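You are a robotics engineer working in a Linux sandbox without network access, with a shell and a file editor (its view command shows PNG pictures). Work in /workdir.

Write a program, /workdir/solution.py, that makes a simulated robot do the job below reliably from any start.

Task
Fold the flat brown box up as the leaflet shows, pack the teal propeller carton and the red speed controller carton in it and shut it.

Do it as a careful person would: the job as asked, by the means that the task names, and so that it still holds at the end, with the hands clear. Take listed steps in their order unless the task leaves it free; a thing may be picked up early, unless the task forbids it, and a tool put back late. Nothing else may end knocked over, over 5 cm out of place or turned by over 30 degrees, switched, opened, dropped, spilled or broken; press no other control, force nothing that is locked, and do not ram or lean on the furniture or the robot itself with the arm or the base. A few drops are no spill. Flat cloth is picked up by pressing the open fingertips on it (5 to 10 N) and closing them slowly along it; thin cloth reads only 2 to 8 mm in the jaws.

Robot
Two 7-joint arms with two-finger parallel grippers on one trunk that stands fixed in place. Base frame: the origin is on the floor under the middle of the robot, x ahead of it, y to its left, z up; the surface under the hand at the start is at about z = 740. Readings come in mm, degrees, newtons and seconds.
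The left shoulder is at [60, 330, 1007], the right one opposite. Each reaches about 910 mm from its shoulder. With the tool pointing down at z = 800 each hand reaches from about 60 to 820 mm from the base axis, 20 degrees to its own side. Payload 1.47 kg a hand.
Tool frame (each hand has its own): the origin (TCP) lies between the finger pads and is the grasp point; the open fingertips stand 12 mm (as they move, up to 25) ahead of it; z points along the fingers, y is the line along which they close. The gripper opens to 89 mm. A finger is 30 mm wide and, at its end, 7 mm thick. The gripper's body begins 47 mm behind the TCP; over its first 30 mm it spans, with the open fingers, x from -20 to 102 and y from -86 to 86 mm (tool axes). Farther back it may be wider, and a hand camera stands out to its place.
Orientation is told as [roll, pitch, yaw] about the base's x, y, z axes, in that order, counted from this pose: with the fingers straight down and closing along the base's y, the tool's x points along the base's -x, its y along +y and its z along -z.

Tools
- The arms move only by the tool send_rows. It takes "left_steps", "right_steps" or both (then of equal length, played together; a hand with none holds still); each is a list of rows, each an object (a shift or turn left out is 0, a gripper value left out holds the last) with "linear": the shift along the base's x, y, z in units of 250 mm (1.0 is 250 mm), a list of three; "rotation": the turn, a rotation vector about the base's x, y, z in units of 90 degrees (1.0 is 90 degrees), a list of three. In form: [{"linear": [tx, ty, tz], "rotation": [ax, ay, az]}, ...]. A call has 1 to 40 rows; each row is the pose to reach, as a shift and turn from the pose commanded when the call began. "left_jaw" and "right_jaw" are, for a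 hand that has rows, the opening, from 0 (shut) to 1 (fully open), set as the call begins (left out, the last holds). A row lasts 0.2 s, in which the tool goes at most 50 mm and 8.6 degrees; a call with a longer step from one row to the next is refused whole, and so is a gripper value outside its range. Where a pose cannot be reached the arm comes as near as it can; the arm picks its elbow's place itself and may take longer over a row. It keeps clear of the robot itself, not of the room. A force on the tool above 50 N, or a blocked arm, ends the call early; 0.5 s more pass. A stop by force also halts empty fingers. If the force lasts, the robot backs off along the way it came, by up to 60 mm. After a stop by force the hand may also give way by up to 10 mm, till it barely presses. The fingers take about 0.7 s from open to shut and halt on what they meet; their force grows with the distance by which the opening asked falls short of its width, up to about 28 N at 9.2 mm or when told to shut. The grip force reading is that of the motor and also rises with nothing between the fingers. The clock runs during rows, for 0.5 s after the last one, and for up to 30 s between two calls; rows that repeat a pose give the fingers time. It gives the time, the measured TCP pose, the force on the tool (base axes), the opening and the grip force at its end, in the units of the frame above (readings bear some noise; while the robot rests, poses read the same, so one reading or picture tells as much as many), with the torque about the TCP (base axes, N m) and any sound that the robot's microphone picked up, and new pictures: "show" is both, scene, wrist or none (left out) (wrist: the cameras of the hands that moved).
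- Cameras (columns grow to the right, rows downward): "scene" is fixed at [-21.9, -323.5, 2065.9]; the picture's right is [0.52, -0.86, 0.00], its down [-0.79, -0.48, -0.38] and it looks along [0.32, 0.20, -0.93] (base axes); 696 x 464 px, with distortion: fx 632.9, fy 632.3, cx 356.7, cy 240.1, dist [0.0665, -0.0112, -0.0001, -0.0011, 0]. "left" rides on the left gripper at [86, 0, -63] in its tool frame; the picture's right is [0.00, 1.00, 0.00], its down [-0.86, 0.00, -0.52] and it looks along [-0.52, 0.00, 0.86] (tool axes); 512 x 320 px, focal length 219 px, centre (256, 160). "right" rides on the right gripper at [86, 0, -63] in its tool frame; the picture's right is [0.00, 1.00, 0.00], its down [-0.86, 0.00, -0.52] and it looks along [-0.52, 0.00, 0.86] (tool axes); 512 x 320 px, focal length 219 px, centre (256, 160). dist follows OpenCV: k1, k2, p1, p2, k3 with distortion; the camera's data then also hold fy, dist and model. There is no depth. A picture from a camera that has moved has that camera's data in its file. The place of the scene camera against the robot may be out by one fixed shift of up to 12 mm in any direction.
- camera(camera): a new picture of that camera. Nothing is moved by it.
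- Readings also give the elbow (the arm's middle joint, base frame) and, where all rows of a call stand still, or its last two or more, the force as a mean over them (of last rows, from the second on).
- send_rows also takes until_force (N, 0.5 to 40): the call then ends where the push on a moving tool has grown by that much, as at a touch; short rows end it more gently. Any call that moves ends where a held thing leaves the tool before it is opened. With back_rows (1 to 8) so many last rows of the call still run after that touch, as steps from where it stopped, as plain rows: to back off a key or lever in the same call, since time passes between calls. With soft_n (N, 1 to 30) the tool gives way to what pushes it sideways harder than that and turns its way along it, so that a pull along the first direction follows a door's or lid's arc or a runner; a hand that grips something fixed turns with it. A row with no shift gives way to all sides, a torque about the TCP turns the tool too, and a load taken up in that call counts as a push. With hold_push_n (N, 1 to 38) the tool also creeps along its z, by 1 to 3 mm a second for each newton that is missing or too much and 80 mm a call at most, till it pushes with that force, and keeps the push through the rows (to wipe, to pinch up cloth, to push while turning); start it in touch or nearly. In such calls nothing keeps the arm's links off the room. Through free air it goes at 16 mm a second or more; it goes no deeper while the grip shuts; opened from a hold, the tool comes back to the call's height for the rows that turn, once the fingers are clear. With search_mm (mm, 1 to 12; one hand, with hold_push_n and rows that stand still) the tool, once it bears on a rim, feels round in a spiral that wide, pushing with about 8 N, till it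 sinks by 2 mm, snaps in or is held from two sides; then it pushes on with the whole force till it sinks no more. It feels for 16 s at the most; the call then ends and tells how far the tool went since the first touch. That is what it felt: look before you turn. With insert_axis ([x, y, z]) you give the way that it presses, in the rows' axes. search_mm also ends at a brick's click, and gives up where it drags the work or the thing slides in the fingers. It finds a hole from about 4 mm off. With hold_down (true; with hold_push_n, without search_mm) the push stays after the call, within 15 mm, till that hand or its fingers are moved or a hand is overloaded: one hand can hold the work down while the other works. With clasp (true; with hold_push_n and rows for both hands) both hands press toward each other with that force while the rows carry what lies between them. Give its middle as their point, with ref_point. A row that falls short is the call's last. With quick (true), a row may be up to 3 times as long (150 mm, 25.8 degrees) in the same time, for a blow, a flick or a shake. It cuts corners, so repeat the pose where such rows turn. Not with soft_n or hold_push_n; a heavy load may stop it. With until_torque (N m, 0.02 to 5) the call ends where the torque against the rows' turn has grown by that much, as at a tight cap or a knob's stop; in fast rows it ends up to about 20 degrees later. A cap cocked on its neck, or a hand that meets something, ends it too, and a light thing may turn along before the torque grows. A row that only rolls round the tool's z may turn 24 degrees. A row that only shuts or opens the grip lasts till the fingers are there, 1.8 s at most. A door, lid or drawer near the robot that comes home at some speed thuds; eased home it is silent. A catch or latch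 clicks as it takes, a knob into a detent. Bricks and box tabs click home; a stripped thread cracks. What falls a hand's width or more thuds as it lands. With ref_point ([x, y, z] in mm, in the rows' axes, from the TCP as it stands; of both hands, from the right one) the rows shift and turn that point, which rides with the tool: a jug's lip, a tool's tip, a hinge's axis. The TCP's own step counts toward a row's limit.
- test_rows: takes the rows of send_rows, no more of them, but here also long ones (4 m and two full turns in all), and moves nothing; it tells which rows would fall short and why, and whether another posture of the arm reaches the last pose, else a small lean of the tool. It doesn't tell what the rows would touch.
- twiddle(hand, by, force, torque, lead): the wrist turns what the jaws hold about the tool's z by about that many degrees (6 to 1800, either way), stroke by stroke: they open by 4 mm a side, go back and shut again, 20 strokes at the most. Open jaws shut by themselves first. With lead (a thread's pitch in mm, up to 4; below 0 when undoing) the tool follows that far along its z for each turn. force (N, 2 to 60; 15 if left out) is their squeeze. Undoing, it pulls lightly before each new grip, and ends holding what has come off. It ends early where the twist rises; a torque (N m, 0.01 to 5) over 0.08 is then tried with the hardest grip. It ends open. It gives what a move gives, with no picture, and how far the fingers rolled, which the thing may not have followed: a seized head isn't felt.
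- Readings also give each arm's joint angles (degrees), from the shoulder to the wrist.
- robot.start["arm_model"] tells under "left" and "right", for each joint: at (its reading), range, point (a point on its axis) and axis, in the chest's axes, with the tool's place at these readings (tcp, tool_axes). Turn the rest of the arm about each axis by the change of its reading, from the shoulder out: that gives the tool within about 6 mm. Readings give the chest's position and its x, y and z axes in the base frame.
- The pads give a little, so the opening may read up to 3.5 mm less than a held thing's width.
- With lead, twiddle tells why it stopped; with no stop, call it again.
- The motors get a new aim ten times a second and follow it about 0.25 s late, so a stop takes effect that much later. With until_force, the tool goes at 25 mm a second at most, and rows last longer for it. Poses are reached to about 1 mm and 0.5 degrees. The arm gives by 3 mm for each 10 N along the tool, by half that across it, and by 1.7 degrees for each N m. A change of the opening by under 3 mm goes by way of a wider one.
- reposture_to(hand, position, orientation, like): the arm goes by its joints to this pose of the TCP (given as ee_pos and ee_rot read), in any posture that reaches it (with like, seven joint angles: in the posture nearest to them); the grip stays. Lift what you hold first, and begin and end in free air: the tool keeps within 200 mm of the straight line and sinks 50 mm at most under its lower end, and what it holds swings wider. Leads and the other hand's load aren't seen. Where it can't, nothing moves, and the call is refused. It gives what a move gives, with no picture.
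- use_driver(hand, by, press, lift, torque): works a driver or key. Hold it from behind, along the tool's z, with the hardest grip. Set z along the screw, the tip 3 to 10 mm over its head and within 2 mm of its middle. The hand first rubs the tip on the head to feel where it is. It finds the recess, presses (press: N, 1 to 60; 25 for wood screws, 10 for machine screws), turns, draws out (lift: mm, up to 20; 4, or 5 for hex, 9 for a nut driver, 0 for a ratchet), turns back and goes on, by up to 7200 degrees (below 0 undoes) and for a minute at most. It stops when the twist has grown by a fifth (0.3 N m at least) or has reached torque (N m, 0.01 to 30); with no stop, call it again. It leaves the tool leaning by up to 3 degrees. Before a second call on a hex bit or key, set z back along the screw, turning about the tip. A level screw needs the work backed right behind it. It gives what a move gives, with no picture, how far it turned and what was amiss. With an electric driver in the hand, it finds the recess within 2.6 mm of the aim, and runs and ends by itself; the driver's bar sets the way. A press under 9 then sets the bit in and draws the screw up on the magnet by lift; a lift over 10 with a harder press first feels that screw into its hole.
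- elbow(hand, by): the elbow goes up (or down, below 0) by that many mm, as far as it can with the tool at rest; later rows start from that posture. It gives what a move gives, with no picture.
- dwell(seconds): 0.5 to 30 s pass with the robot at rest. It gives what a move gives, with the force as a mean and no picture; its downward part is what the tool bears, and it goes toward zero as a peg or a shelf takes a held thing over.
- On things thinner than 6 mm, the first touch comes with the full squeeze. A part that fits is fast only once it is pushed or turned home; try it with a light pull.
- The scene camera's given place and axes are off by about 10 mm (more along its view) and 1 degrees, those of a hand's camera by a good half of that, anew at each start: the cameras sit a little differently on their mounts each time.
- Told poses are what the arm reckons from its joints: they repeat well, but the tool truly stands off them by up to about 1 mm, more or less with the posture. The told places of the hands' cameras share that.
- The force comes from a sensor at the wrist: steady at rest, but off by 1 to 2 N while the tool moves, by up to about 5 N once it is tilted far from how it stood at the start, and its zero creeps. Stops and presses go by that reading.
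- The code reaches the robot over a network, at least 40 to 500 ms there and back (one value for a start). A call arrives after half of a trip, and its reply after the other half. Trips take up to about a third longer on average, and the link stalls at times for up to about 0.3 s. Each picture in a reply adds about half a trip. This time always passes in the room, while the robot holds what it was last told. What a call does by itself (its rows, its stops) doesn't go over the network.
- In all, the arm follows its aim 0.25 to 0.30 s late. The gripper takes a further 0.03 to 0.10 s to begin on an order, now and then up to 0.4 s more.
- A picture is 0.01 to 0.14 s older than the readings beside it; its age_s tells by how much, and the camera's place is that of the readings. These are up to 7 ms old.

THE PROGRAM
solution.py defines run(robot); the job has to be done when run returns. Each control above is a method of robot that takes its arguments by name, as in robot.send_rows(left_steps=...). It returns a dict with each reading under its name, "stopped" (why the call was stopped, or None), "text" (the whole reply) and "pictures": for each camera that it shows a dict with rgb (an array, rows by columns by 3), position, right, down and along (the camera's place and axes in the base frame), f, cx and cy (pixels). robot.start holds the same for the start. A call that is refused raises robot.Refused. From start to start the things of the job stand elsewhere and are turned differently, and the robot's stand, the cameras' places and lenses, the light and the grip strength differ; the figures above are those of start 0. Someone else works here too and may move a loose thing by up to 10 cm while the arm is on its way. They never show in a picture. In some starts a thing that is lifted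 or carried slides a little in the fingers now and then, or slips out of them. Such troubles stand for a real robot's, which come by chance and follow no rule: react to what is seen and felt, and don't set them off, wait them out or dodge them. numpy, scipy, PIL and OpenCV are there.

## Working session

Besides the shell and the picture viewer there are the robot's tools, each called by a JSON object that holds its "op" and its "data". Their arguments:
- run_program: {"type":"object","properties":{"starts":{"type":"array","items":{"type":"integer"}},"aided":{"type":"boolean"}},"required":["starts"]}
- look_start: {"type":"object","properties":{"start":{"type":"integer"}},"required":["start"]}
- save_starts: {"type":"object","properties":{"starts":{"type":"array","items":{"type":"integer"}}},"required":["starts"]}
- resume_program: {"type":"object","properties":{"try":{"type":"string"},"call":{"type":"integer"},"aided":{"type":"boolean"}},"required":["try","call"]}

Start 0 reads:
t: 0.0
left_ee_pos: [378.3, 101.1, 1069.4]
left_ee_rot: [0.0, 0.0, 0.1]
left_wrist_force: [0.0, 0.0, 0.0]
left_wrist_torque: [0.0, 0.0, 0.0]
left_width: 88.7
left_gripper_force: 0.0
left_joint angles: [43.7, -17.0, -6.8, 117.4, -2.0, 79.5, -142.4]
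left_elbow: [38.0, 359.0, 1301.9]
right_ee_pos: [403.5, -226.7, 1044.7]
right_ee_rot: [0.0, 0.0, 0.0]
right_wrist_force: [0.0, 0.0, 0.0]
right_wrist_torque: [0.0, 0.0, 0.0]
right_width: 88.7
right_gripper_force: 0.1
right_joint angles: [77.2, -37.4, -45.4, 125.7, -25.9, 83.3, -138.4]
right_elbow: [64.0, -483.2, 1262.1]
chest position: [-0.1, 0.0, 1007.0]
chest axes: [[1.0, 0.0004, 0.0], [-0.0004, 1.0, 0.0], [0.0, 0.0, 1.0]]
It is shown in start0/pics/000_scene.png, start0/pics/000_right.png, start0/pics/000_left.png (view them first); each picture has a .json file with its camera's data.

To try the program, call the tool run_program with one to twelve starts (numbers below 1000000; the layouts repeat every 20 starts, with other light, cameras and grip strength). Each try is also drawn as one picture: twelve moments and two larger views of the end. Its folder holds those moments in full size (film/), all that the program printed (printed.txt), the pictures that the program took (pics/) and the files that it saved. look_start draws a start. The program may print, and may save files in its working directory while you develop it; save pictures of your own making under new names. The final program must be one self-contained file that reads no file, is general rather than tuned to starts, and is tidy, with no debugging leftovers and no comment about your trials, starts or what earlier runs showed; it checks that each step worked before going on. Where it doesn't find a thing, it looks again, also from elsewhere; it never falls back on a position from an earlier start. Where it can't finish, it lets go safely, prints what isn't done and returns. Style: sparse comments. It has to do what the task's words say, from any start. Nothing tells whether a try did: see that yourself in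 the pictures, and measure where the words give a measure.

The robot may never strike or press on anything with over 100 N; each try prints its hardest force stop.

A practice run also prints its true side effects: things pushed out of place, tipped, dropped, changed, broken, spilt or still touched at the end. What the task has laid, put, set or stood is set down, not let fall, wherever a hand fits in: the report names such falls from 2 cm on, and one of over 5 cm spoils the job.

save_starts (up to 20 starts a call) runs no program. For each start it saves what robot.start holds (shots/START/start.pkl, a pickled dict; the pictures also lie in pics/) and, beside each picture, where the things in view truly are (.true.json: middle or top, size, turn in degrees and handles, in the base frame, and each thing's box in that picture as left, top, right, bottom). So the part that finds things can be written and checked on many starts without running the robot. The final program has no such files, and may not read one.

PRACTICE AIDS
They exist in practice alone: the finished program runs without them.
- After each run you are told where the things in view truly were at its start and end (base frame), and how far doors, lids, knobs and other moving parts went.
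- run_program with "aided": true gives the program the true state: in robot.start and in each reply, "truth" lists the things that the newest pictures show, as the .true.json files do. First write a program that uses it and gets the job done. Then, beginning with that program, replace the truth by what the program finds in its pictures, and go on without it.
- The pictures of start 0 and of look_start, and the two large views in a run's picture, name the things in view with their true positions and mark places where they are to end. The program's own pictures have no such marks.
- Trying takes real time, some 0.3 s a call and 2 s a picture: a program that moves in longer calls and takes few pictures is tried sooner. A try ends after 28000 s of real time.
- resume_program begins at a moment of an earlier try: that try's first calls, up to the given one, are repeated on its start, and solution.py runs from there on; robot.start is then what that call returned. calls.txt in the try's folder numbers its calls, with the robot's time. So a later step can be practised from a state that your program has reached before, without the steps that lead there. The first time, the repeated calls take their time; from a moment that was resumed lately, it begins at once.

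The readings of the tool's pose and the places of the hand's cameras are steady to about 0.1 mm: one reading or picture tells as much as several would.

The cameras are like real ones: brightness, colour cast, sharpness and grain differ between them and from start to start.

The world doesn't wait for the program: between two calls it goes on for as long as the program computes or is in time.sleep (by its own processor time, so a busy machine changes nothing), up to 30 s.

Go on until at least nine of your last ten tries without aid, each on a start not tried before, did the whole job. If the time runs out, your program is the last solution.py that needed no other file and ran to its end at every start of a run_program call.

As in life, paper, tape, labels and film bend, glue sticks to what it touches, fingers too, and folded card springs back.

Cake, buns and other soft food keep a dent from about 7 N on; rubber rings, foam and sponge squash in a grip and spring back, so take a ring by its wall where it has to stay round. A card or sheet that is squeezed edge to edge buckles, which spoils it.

```bash
cd /workdir; ls -laR . | head -50; cat start0/pics/*.json; nproc; free -g; python3 -V
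```

```text
.:
total 16
drwxr-xr-x  4 agent agent 4096 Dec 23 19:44 .
drwxr-xr-x 22 root  root  4096 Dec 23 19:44 ..
drwxr-xr-x  2 agent agent 4096 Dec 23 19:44 pics
drwxr-xr-x  3 agent agent 4096 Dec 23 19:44 start0

./pics:
total 8
drwxr-xr-x 2 agent agent 4096 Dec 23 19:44 .
drwxr-xr-x 4 agent agent 4096 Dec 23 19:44 ..

./start0:
total 12
drwxr-xr-x 3 agent agent 4096 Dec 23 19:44 .
drwxr-xr-x 4 agent agent 4096 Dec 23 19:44 ..
drwxr-xr-x 2 agent agent 4096 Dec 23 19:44 pics

./start0/pics:
total 984
drwxr-xr-x 2 agent agent   4096 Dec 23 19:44 .
drwxr-xr-x 3 agent agent   4096 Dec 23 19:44 ..
-rw-r--r-- 1 agent agent    192 Jan  1  1970 000_left.json
-rw-r--r-- 1 agent agent 227698 Jan  1  1970 000_left.png
-rw-r--r-- 1 agent agent    195 Jan  1  1970 000_right.json
-rw-r--r-- 1 agent agent 262625 Jan  1  1970 000_right.png
-rw-r--r-- 1 agent agent    275 Jan  1  1970 000_scene.json
-rw-r--r-- 1 agent agent 490084 Jan  1  1970 000_scene.png
{"position": [292.2, 100.0, 1131.5], "right": [-0.0016, 1.0, -0.0008], "down": [0.8548, 0.0018, 0.519], "along": [0.519, 0.0001, -0.8548], "f": 218.6, "cx": 256.0, "cy": 160.0, "age_s": 0.044}{"position": [316.4, -227.1, 1108.5], "right": [-0.0003, 1.0, -0.001], "down": [0.8546, 0.0007, 0.5192], "along": [0.5192, -0.0008, -0.8546], "f": 218.6, "cx": 256.0, "cy": 160.0, "age_s": 0.043}{"position": [-21.9, -323.5, 2065.9], "right": [0.5182, -0.8552, 0.0], "down": [-0.7922, -0.48, -0.3768], "along": [0.3222, 0.1953, -0.9263], "f": 632.9, "cx": 356.7, "cy": 240.1, "fy": 632.3, "dist": [0.0665, -0.0112, -0.0001, -0.0011, 0], "model": "radial", "age_s": 0.042}2
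               total        used        free      shared  buff/cache   available
Mem:               3           0           3           0           0           3
Swap:              0           0           0
Python 3.13.15
```

View /workdir/start0/pics/000_scene.png

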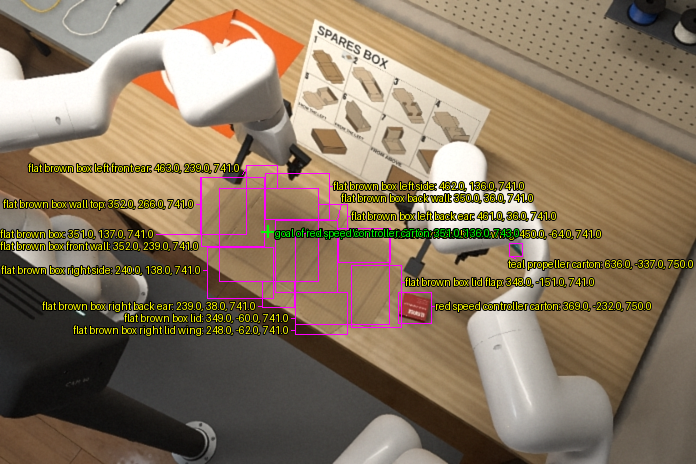

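View /workdir/start0/pics/000_right.png

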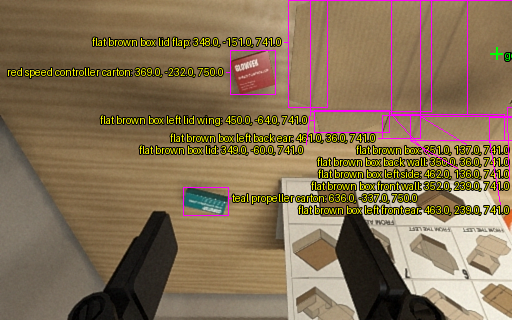

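View /workdir/start0/pics/000_left.png

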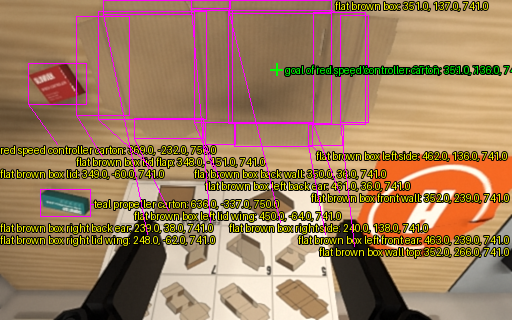

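{"op": "save_starts", "data": {"starts": [0,1,2,3,4,5,6,7,8,9,10,11,12,13,14,15,16,17,18,19]}}

```text
shots/0: start.pkl, pics/000_scene.true.json, pics/000_right.true.json, pics/000_left.true.json
shots/1: start.pkl, pics/000_scene.true.json, pics/000_right.true.json, pics/000_left.true.json
shots/2: start.pkl, pics/000_scene.true.json, pics/000_right.true.json, pics/000_left.true.json
shots/3: start.pkl, pics/000_scene.true.json, pics/000_right.true.json, pics/000_left.true.json
shots/4: start.pkl, pics/000_scene.true.json, pics/000_right.true.json, pics/000_left.true.json
shots/5: start.pkl, pics/000_scene.true.json, pics/000_right.true.json, pics/000_left.true.json
shots/6: start.pkl, pics/000_scene.true.json, pics/000_right.true.json, pics/000_left.true.json
shots/7: start.pkl, pics/000_scene.true.json, pics/000_right.true.json, pics/000_left.true.json
shots/8: start.pkl, pics/000_scene.true.json, pics/000_right.true.json, pics/000_left.true.json
shots/9: start.pkl, pics/000_scene.true.json, pics/000_right.true.json, pics/000_left.true.json
shots/10: start.pkl, pics/000_scene.true.json, pics/000_right.true.json, pics/000_left.true.json
shots/11: start.pkl, pics/000_scene.true.json, pics/000_right.true.json, pics/000_left.true.json
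shots/12: start.pkl, pics/000_scene.true.json, pics/000_right.true.json, pics/000_left.true.json
shots/13: start.pkl, pics/000_scene.true.json, pics/000_right.true.json, pics/000_left.true.json
shots/14: start.pkl, pics/000_scene.true.json, pics/000_right.true.json, pics/000_left.true.json
shots/15: start.pkl, pics/000_scene.true.json, pics/000_right.true.json, pics/000_left.true.json
shots/16: start.pkl, pics/000_scene.true.json, pics/000_right.true.json, pics/000_left.true.json
shots/17: start.pkl, pics/000_scene.true.json, pics/000_right.true.json, pics/000_left.true.json
shots/18: start.pkl, pics/000_scene.true.json, pics/000_right.true.json, pics/000_left.true.json
shots/19: start.pkl, pics/000_scene.true.json, pics/000_right.true.json, pics/000_left.true.json
```

```bash
cd /workdir; ls -R shots/0; cat shots/0/pics/000_scene.true.json; echo; python3 -c "
import pickle
d=pickle.load(open('shots/0/start.pkl','rb'))
for k,v in d.items():
    if k=='pictures':
        for c,p in v.items(): print(c,{a:(b.shape if hasattr(b,'shape') else b) for a,b in p.items()})
    else: print(k,v)
"; pip list 2>/dev/null
```

```text
shots/0:
pics
start.pkl

shots/0/pics:
000_left.json
000_left.png
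000_left.true.json
000_right.json
000_right.png
000_right.true.json
000_scene.json
000_scene.png
000_scene.true.json
{"time_s": 0.0, "things": [{"name": "flat brown box", "centre": [351.0, 137.0, 741.0], "size": [173.0, 153.0, 3.0], "yaw": 180.0, "tilt": 0, "foot_top_z": [740.0, 743.0], "box": [219, 188, 318, 281]}, {"name": "teal propeller carton", "centre": [636.0, -337.0, 750.0], "size": [90.0, 40.0, 20.0], "yaw": -108.0, "tilt": 0, "foot_top_z": [740.0, 760.0], "box": [509, 243, 522, 256]}, {"name": "flat brown box inside", "top": [351.0, 136.0, 743.0], "size": [146.0, 116.0], "yaw": 180.0}, {"name": "red speed controller carton", "centre": [369.0, -232.0, 750.0], "size": [58.0, 50.0, 20.0], "yaw": 106.0, "tilt": 0, "foot_top_z": [740.0, 760.0], "box": [398, 292, 431, 323]}, {"name": "flat brown box lid flap", "centre": [348.0, -151.0, 741.0], "handles": [[348.0, -164.0, 741.0]], "moves": "turns", "axis": [-1.0, 0.01, 0.0], "pivot": [348.0, -131.0, 741.0], "now": 0.0, "shut_open": [90.0, 0.0], "box": [351, 265, 401, 327]}, {"name": "flat brown box back wall", "centre": [350.0, 36.0, 741.0], "moves": "turns", "axis": [-1.0, 0.01, 0.0], "pivot": [350.0, 61.0, 741.0], "now": -0.0, "shut_open": [90.0, 0.0], "box": [275, 220, 337, 292]}, {"name": "flat brown box left side", "centre": [462.0, 136.0, 741.0], "moves": "turns", "axis": [-0.01, -1.0, 0.0], "pivot": [437.0, 137.0, 741.0], "now": 0.0, "shut_open": [90.0, 0.0], "box": [265, 173, 329, 219]}, {"name": "flat brown box left back ear", "centre": [461.0, 36.0, 741.0], "handles": [[451.0, 15.0, 741.0]], "moves": "turns", "axis": [-1.0, 0.01, 0.0], "pivot": [462.0, 63.0, 741.0], "now": 0.0, "shut_open": [90.0, 0.0], "box": [318, 204, 347, 231]}, {"name": "flat brown box left lid wing", "centre": [450.0, -64.0, 741.0], "handles":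 [[464.0, -75.0, 741.0]], "moves": "turns", "axis": [-0.01, -1.0, 0.0], "pivot": [431.0, -61.0, 741.0], "now": 0.0, "shut_open": [90.0, 0.0], "box": [338, 228, 390, 262]}, {"name": "flat brown box lid", "centre": [349.0, -60.0, 741.0], "moves": "turns", "axis": [-1.0, 0.01, 0.0], "pivot": [350.0, 12.0, 741.0], "now": 0.0, "shut_open": [90.0, 0.0], "box": [295, 233, 389, 324]}, {"name": "flat brown box front wall", "centre": [352.0, 239.0, 741.0], "moves": "turns", "axis": [1.0, -0.01, 0.0], "pivot": [351.0, 214.0, 741.0], "now": -0.0, "shut_open": [90.0, 0.0], "box": [201, 177, 264, 246]}, {"name": "flat brown box right side", "centre": [240.0, 138.0, 741.0], "moves": "turns", "axis": [0.01, 1.0, 0.0], "pivot": [264.0, 138.0, 741.0], "now": -0.0, "shut_open": [90.0, 0.0], "box": [207, 247, 273, 298]}, {"name": "flat brown box right back ear", "centre": [239.0, 38.0, 741.0], "handles": [[243.0, 17.0, 741.0]], "moves": "turns", "axis": [-1.0, 0.01, 0.0], "pivot": [238.0, 65.0, 741.0], "now": 0.0, "shut_open": [90.0, 0.0], "box": [262, 281, 294, 307]}, {"name": "flat brown box left front ear", "centre": [463.0, 239.0, 741.0], "handles": [[453.0, 262.0, 741.0]], "moves": "turns", "axis": [1.0, -0.01, 0.0], "pivot": [463.0, 210.0, 741.0], "now": -0.0, "shut_open": [90.0, 0.0], "box": [246, 165, 277, 188]}, {"name": "flat brown box wall top", "centre": [352.0, 266.0, 741.0], "moves": "turns", "axis": [1.0, -0.01, 0.0], "pivot": [352.0, 263.0, 741.0], "now": -0.0, "shut_open": [90.0, 0.0], "box": [200, 177, 246, 234]}, {"name": "flat brown box right lid wing", "centre": [248.0, -62.0, 741.0], "handles": [[234.0, -73.0, 741.0]], "moves": "turns", "axis": [0.01, 1.0, 0.0], "pivot": [267.0, -59.0, 741.0], "now": 0.0, "shut_open": [90.0, 0.0], "box": [295, 292, 347, 334]}]}
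stopped None
text t: 0.0
left_ee_pos: [378.3, 101.1, 1069.4]
left_ee_rot: [0.0, 0.0, 0.1]
left_wrist_force: [0.0, 0.0, 0.0]
left_wrist_torque: [0.0, 0.0, 0.0]
left_width: 88.7
left_gripper_force: 0.0
left_joint angles: [43.7, -17.0, -6.8, 117.4, -2.0, 79.5, -142.4]
left_elbow: [38.0, 359.0, 1301.9]
right_ee_pos: [403.5, -226.7, 1044.7]
right_ee_rot: [0.0, 0.0, 0.0]
right_wrist_force: [0.0, 0.0, 0.0]
right_wrist_torque: [0.0, 0.0, 0.0]
right_width: 88.7
right_gripper_force: 0.1
right_joint angles: [77.2, -37.4, -45.4, 125.7, -25.9, 83.3, -138.4]
right_elbow: [64.0, -483.2, 1262.1]
chest position: [-0.1, 0.0, 1007.0]
chest axes: [[1.0, 0.0004, 0.0], [-0.0004, 1.0, 0.0], [0.0, 0.0, 1.0]]
t 0.0
left_ee_pos [378.3, 101.1, 1069.4]
left_ee_rot [0.0, 0.0, 0.1]
left_wrist_force [0.0, 0.0, 0.0]
left_wrist_torque [0.0, 0.0, 0.0]
left_width 88.7
left_gripper_force 0.0
left_joint angles [43.7, -17.0, -6.8, 117.4, -2.0, 79.5, -142.4]
left_elbow [38.0, 359.0, 1301.9]
right_ee_pos [403.5, -226.7, 1044.7]
right_ee_rot [0.0, 0.0, 0.0]
right_wrist_force [0.0, 0.0, 0.0]
right_wrist_torque [0.0, 0.0, 0.0]
right_width 88.7
right_gripper_force 0.1
right_joint angles [77.2, -37.4, -45.4, 125.7, -25.9, 83.3, -138.4]
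right_elbow [64.0, -483.2, 1262.1]
chest position [-0.1, 0.0, 1007.0]
chest axes [[1.0, 0.0004, 0.0], [-0.0004, 1.0, 0.0], [0.0, 0.0, 1.0]]
scene {'position': (3,), 'right': (3,), 'down': (3,), 'along': (3,), 'f': 632.9, 'cx': 356.7, 'cy': 240.1, 'fy': 632.3, 'dist': (5,), 'model': 'radial', 'age_s': 0.042, 'rgb': (464, 696, 3)}
right {'position': (3,), 'right': (3,), 'down': (3,), 'along': (3,), 'f': 218.6, 'cx': 256.0, 'cy': 160.0, 'age_s': 0.043, 'rgb': (320, 512, 3)}
left {'position': (3,), 'right': (3,), 'down': (3,), 'along': (3,), 'f': 218.6, 'cx': 256.0, 'cy': 160.0, 'age_s': 0.044, 'rgb': (320, 512, 3)}
arm_model {'left': {'at': [43.7, -17.0, -6.79, 117.42, -2.02, 79.46, -142.38], 'range': [[-175.0, 175.0], [-116.0, 118.0], [-175.0, 175.0], [-3.0, 181.0], [-175.0, 175.0], [-95.0, 178.0], [-175.0, 175.0]], 'point': [[60.0, 330.0, 0.0], [60.0, 330.0, 0.0], [-1.9, 389.2, 280.2], [38.4, 359.2, 295.4], [318.2, 147.4, 309.0], [318.2, 147.4, 309.0], [378.4, 101.1, 212.1]], 'axis': [[0.0, 0.0, -1.0], [0.6908, 0.723, 0.0], [0.2114, -0.202, -0.9563], [0.6043, 0.796, -0.0345], [-0.7793, 0.5995, 0.1826], [0.6098, 0.7926, 0.0002], [-0.0003, 0.0, 1.0]], 'slides': [False, False, False, False, False, False, False], 'tcp': [378.5, 101.1, 62.3], 'tool_axes': [[-1.0, -0.0008, -0.0003], [-0.0008, 1.0, 0.0], [0.0003, 0.0, -1.0]]}, 'right': {'at': [77.18, -37.42, -45.37, 125.7, -25.85, 83.27, -138.36], 'range': [[-175.0, 175.0], [-116.0, 118.0], [-175.0, 175.0], [-3.0, 181.0], [-175.0, 175.0], [-95.0, 178.0], [-175.0, 175.0]], 'point': [[60.0, -330.0, 0.0], [60.0, -330.0, 0.0], [20.5, -503.6, 232.7], [63.4, -483.3, 255.1], [346.3, -277.4, 284.4], [346.3, -277.4, 284.4], [403.2, -226.9, 187.5]], 'axis': [[0.0, 0.0, 1.0], [-0.9751, 0.2219, 0.0], [-0.1349, -0.5926, 0.7942], [-0.5596, 0.707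, 0.4325], [0.7428, 0.6593, -0.1167], [-0.6639, 0.7478, -0.0007], [0.0008, -0.0002, -1.0]], 'slides': [False, False, False, False, False, False, False], 'tcp': [403.3, -227.0, 37.7], 'tool_axes': [[-1.0, 0.0007, -0.0008], [0.0007, 1.0, -0.0002], [0.0008, -0.0002, -1.0]]}}
```

```bash
cd /workdir; mkdir -p tmp; cat > tools.py <<'EOF'
import pickle, json, numpy as np, cv2
from PIL import Image
def load(s): return pickle.load(open(f'/workdir/shots/{s}/start.pkl','rb'))
def truth(s):
    T={}
    for c in ('scene','left','right'):
        for t in json.load(open(f'/workdir/shots/{s}/pics/000_{c}.true.json'))['things']:
            T.setdefault(t['name'],t)
    return T
def grid(ims, cols, path, scale=1):
    h=max(i.shape[0] for i in ims); w=max(i.shape[1] for i in ims)
    rows=(len(ims)+cols-1)//cols
    G=np.zeros((rows*h,cols*w,3),np.uint8)
    for k,i in enumerate(ims):
        G[k//cols*h:k//cols*h+i.shape[0],k%cols*w:k%cols*w+i.shape[1]]=i
    if scale!=1: G=cv2.resize(G,None,fx=scale,fy=scale,interpolation=cv2.INTER_CUBIC if scale>1 else cv2.INTER_AREA)
    Image.fromarray(G).save(path)
EOF
python3 -c "
from tools import *
d=load(0)
grid([d['pictures']['scene']['rgb']],1,'tmp/a.png',2)
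grid([load(s)['pictures']['scene']['rgb'] for s in range(1,10)],3,'tmp/b.png',0.9)
for s in range(20):
    T=truth(s); d=load(s)
    b=T['flat brown box']
    print(s,b['centre'],b['size'],b['yaw'],T['flat brown box inside']['size'],[ (T[k]['centre'],T[k]['size'],T[k]['yaw']) if k in T else None for k in ('teal propeller carton','red speed controller carton')], len(T))
names=set()
for s in range(20): names|=set(truth(s))
print(names)
"
```

```text
0 [351.0, 137.0, 741.0] [173.0, 153.0, 3.0] 180.0 [146.0, 116.0] [([636.0, -337.0, 750.0], [90.0, 40.0, 20.0], -108.0), ([369.0, -232.0, 750.0], [58.0, 50.0, 20.0], 106.0)] 16
1 [425.0, 166.0, 741.0] [173.0, 153.0, 3.0] -159.0 [146.0, 116.0] [([442.0, -257.0, 750.0], [90.0, 40.0, 20.0], 1.0), ([346.0, -147.0, 750.0], [58.0, 50.0, 20.0], 86.0)] 16
2 [416.0, 276.0, 741.0] [173.0, 153.0, 3.0] 169.0 [146.0, 116.0] [([351.0, -167.0, 750.0], [90.0, 40.0, 20.0], -170.0), ([511.0, -147.0, 750.0], [58.0, 50.0, 20.0], 169.0)] 16
3 [540.0, 258.0, 741.0] [173.0, 153.0, 3.0] 156.0 [146.0, 116.0] [([591.0, -155.0, 750.0], [90.0, 40.0, 20.0], 140.0), ([476.0, -171.0, 750.0], [58.0, 50.0, 20.0], 8.0)] 16
4 [411.0, 163.0, 741.0] [173.0, 153.0, 3.0] 7.0 [146.0, 116.0] [([511.0, -212.0, 750.0], [90.0, 40.0, 20.0], -48.0), ([391.0, -289.0, 750.0], [58.0, 50.0, 20.0], 107.0)] 16
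5 [624.0, 290.0, 741.0] [173.0, 153.0, 3.0] -179.0 [146.0, 116.0] [([616.0, -267.0, 750.0], [90.0, 40.0, 20.0], -167.0), ([628.0, -143.0, 750.0], [58.0, 50.0, 20.0], -115.0)] 16
6 [604.0, 266.0, 742.0] [173.0, 153.0, 3.0] -6.0 [146.0, 116.0] [([478.0, -115.0, 750.0], [90.0, 40.0, 20.0], -86.0), ([740.0, -172.0, 750.0], [58.0, 50.0, 20.0], 77.0)] 12
7 [454.0, 142.0, 741.0] [173.0, 153.0, 3.0] -152.0 [146.0, 116.0] [([604.0, -225.0, 750.0], [90.0, 40.0, 20.0], -118.0), ([378.0, -196.0, 750.0], [58.0, 50.0, 20.0], 174.0)] 16
8 [485.0, 188.0, 741.0] [173.0, 153.0, 3.0] -176.0 [146.0, 116.0] [([389.0, -320.0, 750.0], [90.0, 40.0, 20.0], -37.0), ([493.0, -232.0, 750.0], [58.0, 50.0, 20.0], 114.0)] 16
9 [470.0, 155.0, 741.0] [173.0, 153.0, 3.0] -150.0 [146.0, 116.0] [([441.0, -232.0, 750.0], [90.0, 40.0, 20.0], -133.0), ([688.0, -273.0, 750.0], [58.0, 50.0, 20.0], 168.0)] 16
10 [530.0, 288.0, 742.0] [173.0, 153.0, 3.0] -13.0 [146.0, 116.0] [([407.0, -48.0, 750.0], [90.0, 40.0, 20.0], -139.0), ([522.0, -82.0, 750.0], [58.0, 50.0, 20.0], 107.0)] 16
11 [393.0, 163.0, 741.0] [173.0, 153.0, 3.0] -169.0 [146.0, 116.0] [([435.0, -232.0, 750.0], [90.0, 40.0, 20.0], 38.0), ([320.0, -158.0, 750.0], [58.0, 50.0, 20.0], -29.0)] 16
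12 [377.0, 202.0, 741.0] [173.0, 153.0, 3.0] -167.0 [146.0, 116.0] [([399.0, -204.0, 750.0], [90.0, 40.0, 20.0], -85.0), ([548.0, -177.0, 750.0], [58.0, 50.0, 20.0], 171.0)] 16
13 [502.0, 211.0, 741.0] [173.0, 153.0, 3.0] 170.0 [146.0, 116.0] [([611.0, -291.0, 750.0], [90.0, 40.0, 20.0], -89.0), ([605.0, -165.0, 750.0], [58.0, 50.0, 20.0], 109.0)] 16
14 [394.0, 178.0, 741.0] [173.0, 153.0, 3.0] 24.0 [146.0, 116.0] [([321.0, -86.0, 750.0], [90.0, 40.0, 20.0], -62.0), ([534.0, -105.0, 750.0], [58.0, 50.0, 20.0], -101.0)] 16
15 [523.0, 57.0, 741.0] [173.0, 153.0, 3.0] 23.0 [146.0, 116.0] [([356.0, -222.0, 750.0], [90.0, 40.0, 20.0], -46.0), ([522.0, -285.0, 750.0], [58.0, 50.0, 20.0], 29.0)] 16
16 [517.0, 286.0, 741.0] [173.0, 153.0, 3.0] 177.0 [146.0, 116.0] [([502.0, -101.0, 750.0], [90.0, 40.0, 20.0], -83.0), ([603.0, -194.0, 750.0], [58.0, 50.0, 20.0], 69.0)] 16
17 [429.0, 166.0, 741.0] [173.0, 153.0, 3.0] -21.0 [146.0, 116.0] [([385.0, -173.0, 750.0], [90.0, 40.0, 20.0], 111.0), ([611.0, -179.0, 750.0], [58.0, 50.0, 20.0], -9.0)] 16
18 [496.0, 218.0, 741.0] [173.0, 153.0, 3.0] -176.0 [146.0, 116.0] [([549.0, -312.0, 750.0], [90.0, 40.0, 20.0], 115.0), ([614.0, -200.0, 750.0], [58.0, 50.0, 20.0], -22.0)] 16
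19 [484.0, 307.0, 741.0] [173.0, 153.0, 3.0] 167.0 [146.0, 116.0] [([492.0, -142.0, 750.0], [90.0, 40.0, 20.0], 159.0), ([667.0, -182.0, 750.0], [58.0, 50.0, 20.0], 97.0)] 16
{'flat brown box inner wall', 'flat brown box left lid wing', 'flat brown box right lid wing', 'flat brown box front wall', 'flat brown box wall top', 'red speed controller carton', 'flat brown box right side', 'flat brown box right back ear', 'flat brown box right front ear', 'flat brown box left side', 'flat brown box left front ear', 'flat brown box lid flap', 'flat brown box left back ear', 'flat brown box lid', 'teal propeller carton', 'box leaflet', 'flat brown box', 'flat brown box inside', 'flat brown box back wall'}
```

View /workdir/tmp/a.png

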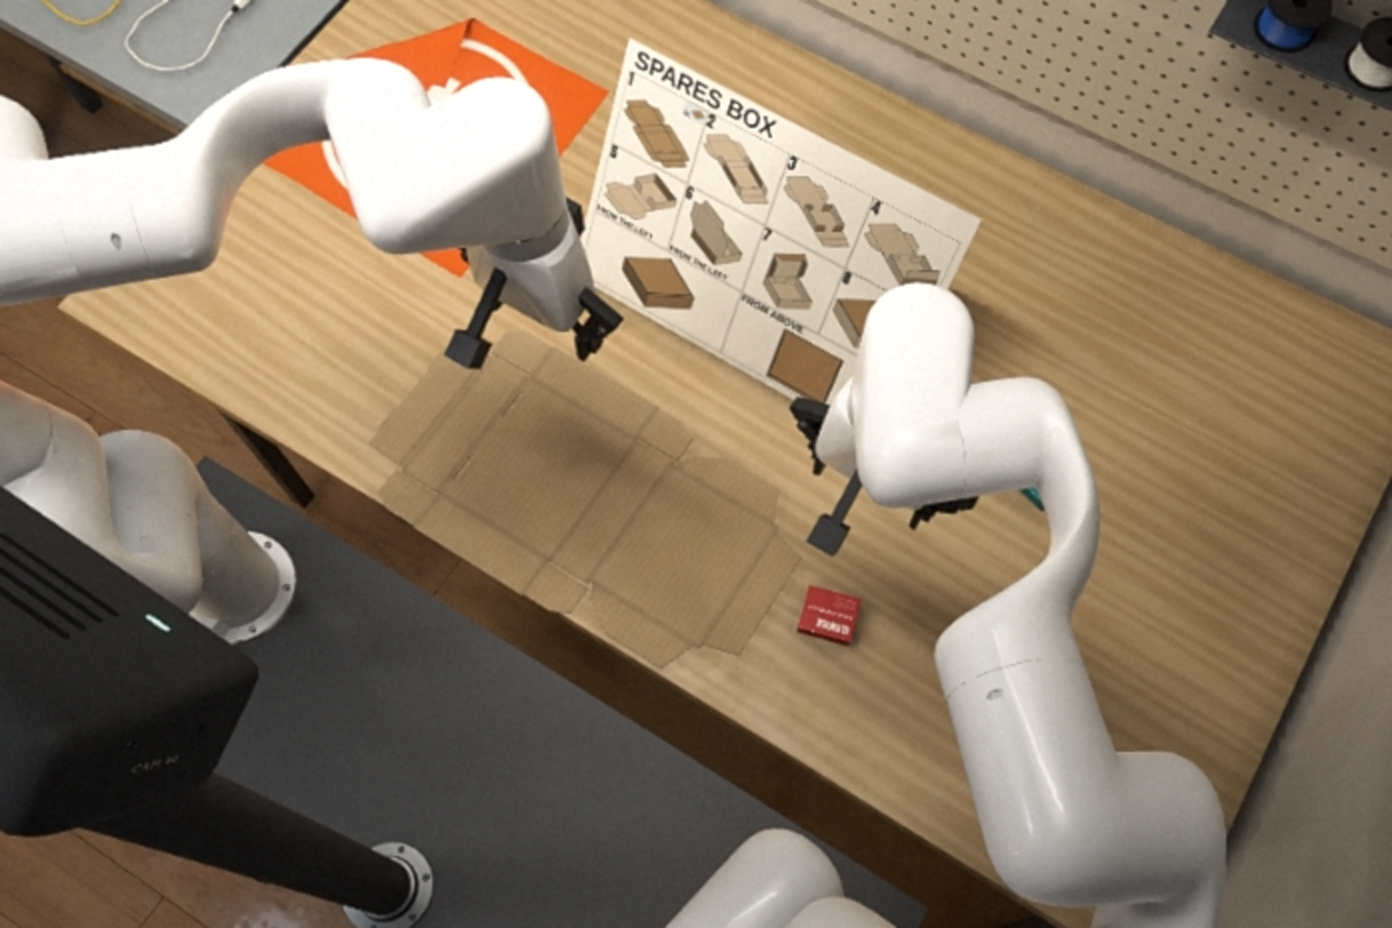

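View /workdir/tmp/b.png

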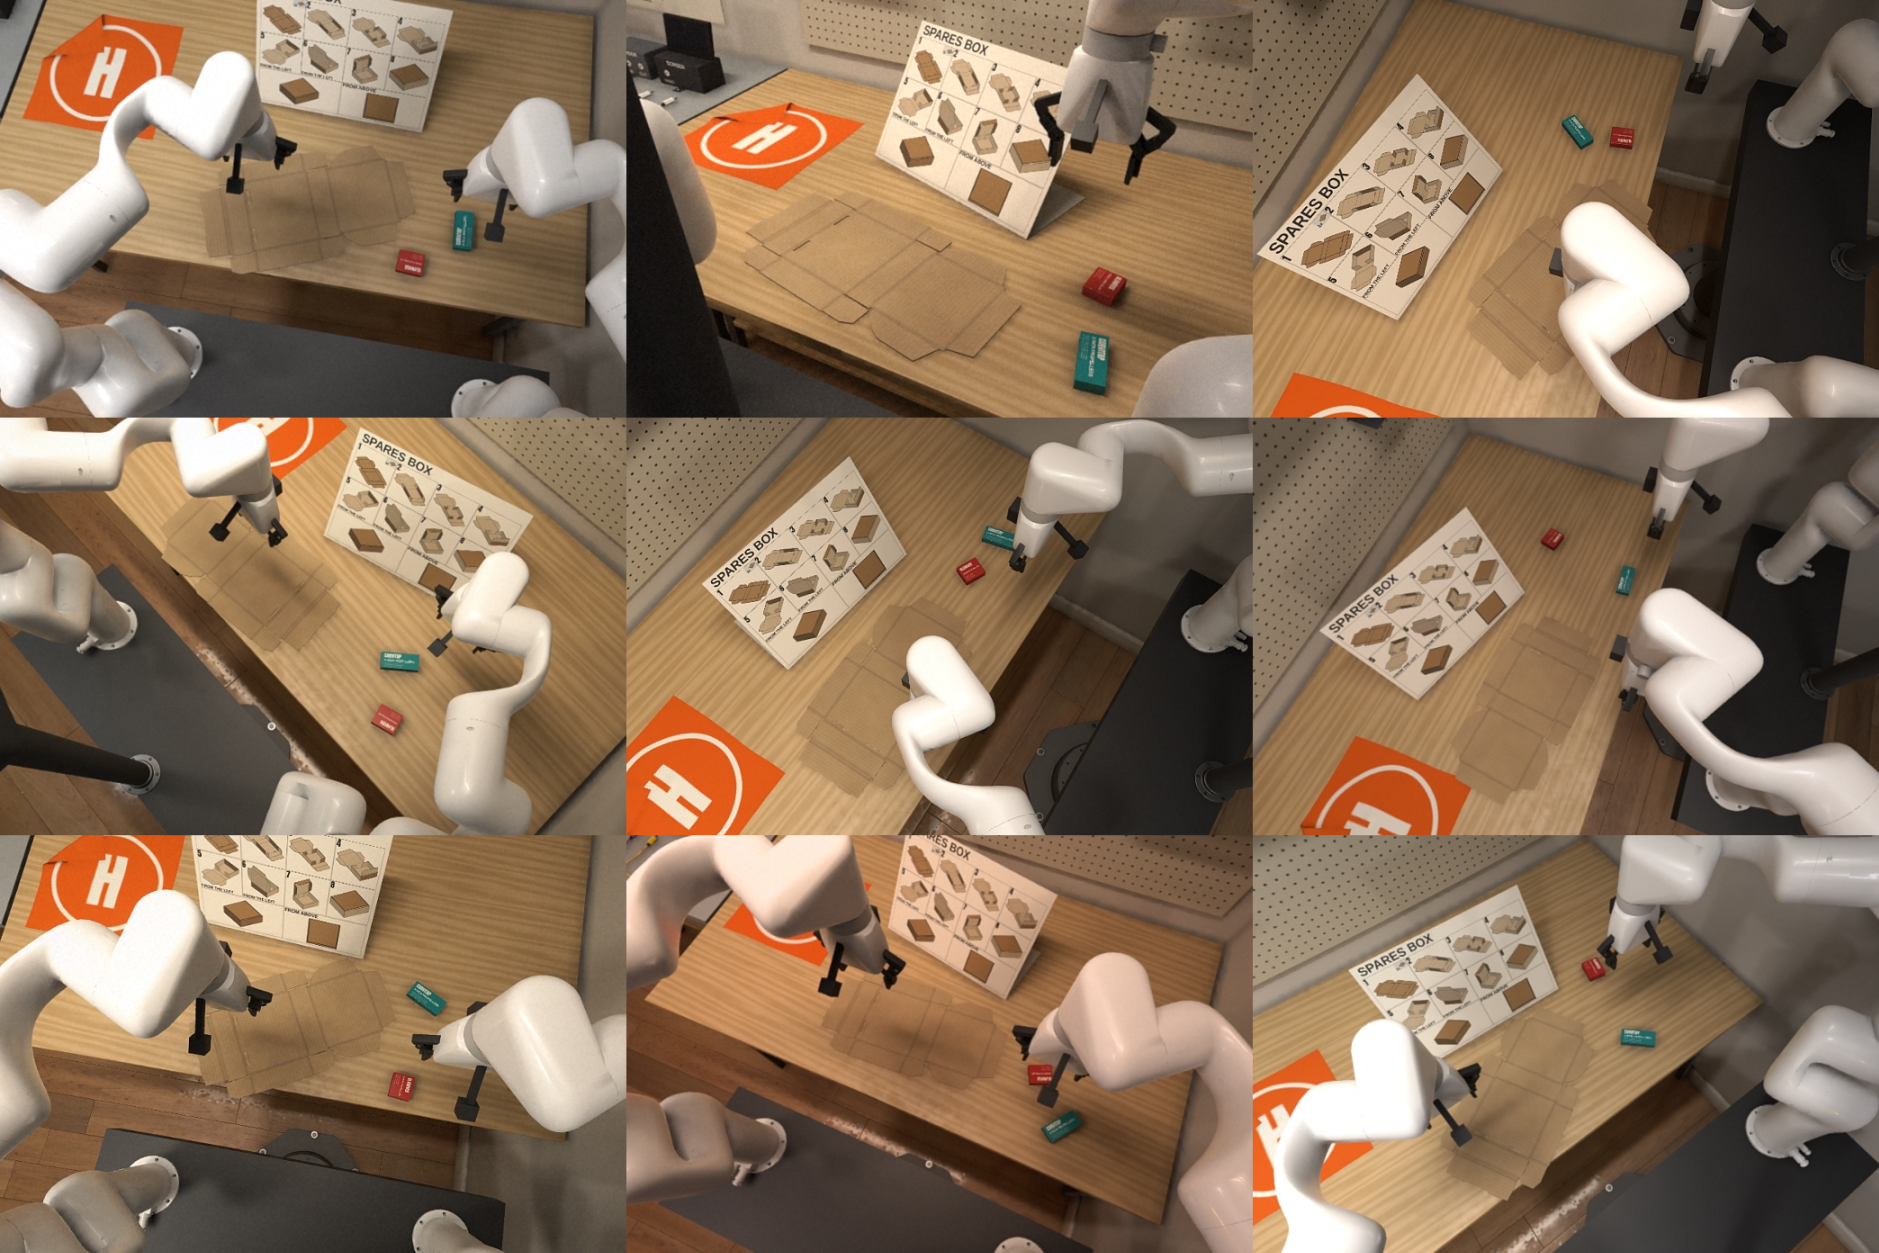

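```bash
cd /workdir; python3 -c "
from tools import *
acc={}
for s in range(20):
    T=truth(s)
    b=T['flat brown box']
    if 'flat brown box lid flap' not in T or 'flat brown box wall top' not in T: continue
    v=np.array(T['flat brown box lid flap']['pivot'])-np.array(T['flat brown box wall top']['pivot']); v[2]=0; v/=np.linalg.norm(v)
    u=np.cross(v,[0,0,1]); R=np.array([u,v,[0,0,1]])
    c=np.array(b['centre']); c[2]=740
    for k,t in T.items():
        if 'pivot' in t:
            for f in ('centre','pivot'): acc.setdefault((k,f),[]).append(R@(np.array(t[f])-c))
            acc.setdefault((k,'axis'),[]).append(R@np.array(t['axis']))
            if 'handles' in t: acc.setdefault((k,'h'),[]).append(R@(np.array(t['handles'][0])-c))
            acc.setdefault((k,'so'),[]).append(t['shut_open']+[t['now']])
    if 'box leaflet' in T: print(s,T['box leaflet'])
for k in sorted(acc): print(k,np.round(np.mean(acc[k],0),1),np.round(np.std(acc[k],0),1),len(acc[k]))
grid([load(s)['pictures']['scene']['rgb'] for s in range(10,19)],3,'tmp/b.png',0.9)
"; python3 -c "import mujoco" ; python3 -c "import scipy,cv2,numpy;print(scipy.__version__,cv2.__version__,numpy.__version__)"; python3 -c "import matplotlib"; which gcc g++
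```

```text
2 {'name': 'box leaflet', 'centre': [734.0, 176.0, 873.0], 'size': [420.0, 193.0, 265.0], 'yaw': -108.0, 'tilt': 0, 'foot_top_z': [740.0, 1005.0], 'box': [275, 23, 511, 268]}
('flat brown box back wall', 'axis') [ 1. -0.  0.] [0. 0. 0.] 13
('flat brown box back wall', 'centre') [  0.2 101.2   1. ] [0.5 0.3 0. ] 13
('flat brown box back wall', 'pivot') [ 0.2 76.4  1. ] [0.5 0.4 0. ] 13
('flat brown box back wall', 'so') [90.  0.  0.] [0. 0. 0.] 13
('flat brown box front wall', 'axis') [-1.  0.  0.] [0. 0. 0.] 12
('flat brown box front wall', 'centre') [  -0.2 -101.3    1. ] [0.3 0.5 0. ] 12
('flat brown box front wall', 'pivot') [ -0.1 -76.6   1. ] [0.5 0.5 0. ] 12
('flat brown box front wall', 'so') [90.  0.  0.] [0. 0. 0.] 12
('flat brown box inner wall', 'axis') [-1.  0.  0.] [0. 0. 0.] 12
('flat brown box inner wall', 'centre') [  -0.3 -156.6    1. ] [0.4 0.4 0. ] 12
('flat brown box inner wall', 'h') [  -0.3 -172.7    1. ] [0.5 0.4 0. ] 12
('flat brown box inner wall', 'pivot') [  -0.2 -132.3    1. ] [0.3 0.3 0. ] 12
('flat brown box inner wall', 'so') [90.  0.  0.] [0. 0. 0.] 12
('flat brown box left back ear', 'axis') [ 1. -0.  0.] [0. 0. 0.] 11
('flat brown box left back ear', 'centre') [-110.8  100.8    1. ] [0.4 0.5 0. ] 11
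('flat brown box left back ear', 'h') [-101.2  121.7    1. ] [0.3 0.4 0. ] 11
('flat brown box left back ear', 'pivot') [-111.7   73.3    1. ] [0.3 0.5 0. ] 11
('flat brown box left back ear', 'so') [90.  0.  0.] [0. 0. 0.] 11
('flat brown box left front ear', 'axis') [-1.  0.  0.] [0. 0. 0.] 8
('flat brown box left front ear', 'centre') [-111.4 -102.3    1. ] [0.4 0.4 0. ] 8
('flat brown box left front ear', 'h') [-101.2 -125.4    1. ] [0.4 0.4 0. ] 8
('flat brown box left front ear', 'pivot') [-111.8  -73.2    1. ] [0.4 0.6 0. ] 8
('flat brown box left front ear', 'so') [90.  0.  0.] [0. 0. 0.] 8
('flat brown box left lid wing', 'axis') [0. 1. 0.] [0. 0. 0.] 5
('flat brown box left lid wing', 'centre') [-100.7  200.3    1. ] [0.2 0.3 0. ] 5
('flat brown box left lid wing', 'h') [-114.6  211.7    1. ] [0.3 0.5 0. ] 5
('flat brown box left lid wing', 'pivot') [-81.9 197.6   1. ] [0.1 0.2 0. ] 5
('flat brown box left lid wing', 'so') [90.  0.  0.] [0. 0. 0.] 5
('flat brown box left side', 'axis') [0. 1. 0.] [0. 0. 0.] 12
('flat brown box left side', 'centre') [-1.111e+02  1.000e-01  1.000e+00] [0.5 0.5 0. ] 12
('flat brown box left side', 'pivot') [-86.4  -0.1   1. ] [0.4 0.3 0. ] 12
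('flat brown box left side', 'so') [90.  0.  0.] [0. 0. 0.] 12
('flat brown box lid', 'axis') [ 1. -0.  0.] [0. 0. 0.] 11
('flat brown box lid', 'centre') [  0.4 197.5   1. ] [0.3 0.4 0. ] 11
('flat brown box lid', 'pivot') [  0.2 125.5   1. ] [0.3 0.4 0. ] 11
('flat brown box lid', 'so') [90.  0.  0.] [0. 0. 0.] 11
('flat brown box lid flap', 'axis') [ 1. -0.  0.] [0. 0. 0.] 13
('flat brown box lid flap', 'centre') [  0.3 288.7   1. ] [0.5 0.4 0. ] 13
('flat brown box lid flap', 'h') [2.000e-01 3.016e+02 1.000e+00] [0.5 0.5 0. ] 13
('flat brown box lid flap', 'pivot') [1.000e-01 2.685e+02 1.000e+00] [0.4 0.4 0. ] 13
('flat brown box lid flap', 'so') [90.  0.  0.] [0. 0. 0.] 13
('flat brown box right back ear', 'axis') [ 1. -0.  0.] [0. 0. 0.] 10
('flat brown box right back ear', 'centre') [111.1 100.8   1. ] [0.3 0.4 0. ] 10
('flat brown box right back ear', 'h') [106.8 121.6   1. ] [0.4 0.4 0. ] 10
('flat brown box right back ear', 'pivot') [111.7  73.1   1. ] [0.5 0.5 0. ] 10
('flat brown box right back ear', 'so') [90.  0.  0.] [0. 0. 0.] 10
('flat brown box right front ear', 'axis') [-1.  0.  0.] [0. 0. 0.] 11
('flat brown box right front ear', 'centre') [ 110.9 -102.6    1. ] [0.4 0.4 0. ] 11
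('flat brown box right front ear', 'h') [ 106.6 -125.3    1. ] [0.4 0.4 0. ] 11
('flat brown box right front ear', 'pivot') [111.8 -73.4   1. ] [0.5 0.5 0. ] 11
('flat brown box right front ear', 'so') [90.  0.  0.] [0. 0. 0.] 11
('flat brown box right lid wing', 'axis') [-0. -1.  0.] [0. 0. 0.] 12
('flat brown box right lid wing', 'centre') [100.9 200.3   1. ] [0.3 0.4 0. ] 12
('flat brown box right lid wing', 'h') [115.  211.6   1. ] [0.3 0.4 0. ] 12
('flat brown box right lid wing', 'pivot') [ 82.2 197.3   1. ] [0.5 0.3 0. ] 12
('flat brown box right lid wing', 'so') [90.  0.  0.] [0. 0. 0.] 12
('flat brown box right side', 'axis') [-0. -1.  0.] [0. 0. 0.] 12
('flat brown box right side', 'centre') [ 1.112e+02 -1.000e-01  1.000e+00] [0.3 0.5 0. ] 12
('flat brown box right side', 'pivot') [86.6 -0.   1. ] [0.4 0.4 0. ] 12
('flat brown box right side', 'so') [90.  0.  0.] [0. 0. 0.] 12
('flat brown box wall top', 'axis') [-1.  0.  0.] [0. 0. 0.] 13
('flat brown box wall top', 'centre') [-1.000e-01 -1.291e+02  1.000e+00] [0.4 0.2 0. ] 13
('flat brown box wall top', 'pivot') [ 1.000e-01 -1.256e+02  1.000e+00] [0.4 0.5 0. ] 13
('flat brown box wall top', 'so') [90.  0.  0.] [0. 0. 0.] 13
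1.16.1 4.12.0 2.3.5Traceback (most recent call last):
  File "<string>", line 1, in <module>
    import matplotlib
ModuleNotFoundError: No module named 'matplotlib'
which: no gcc in (/usr/local/sbin:/usr/local/bin:/usr/sbin:/usr/bin:/sbin:/bin)
which: no g++ in (/usr/local/sbin:/usr/local/bin:/usr/sbin:/usr/bin:/sbin:/bin)
```

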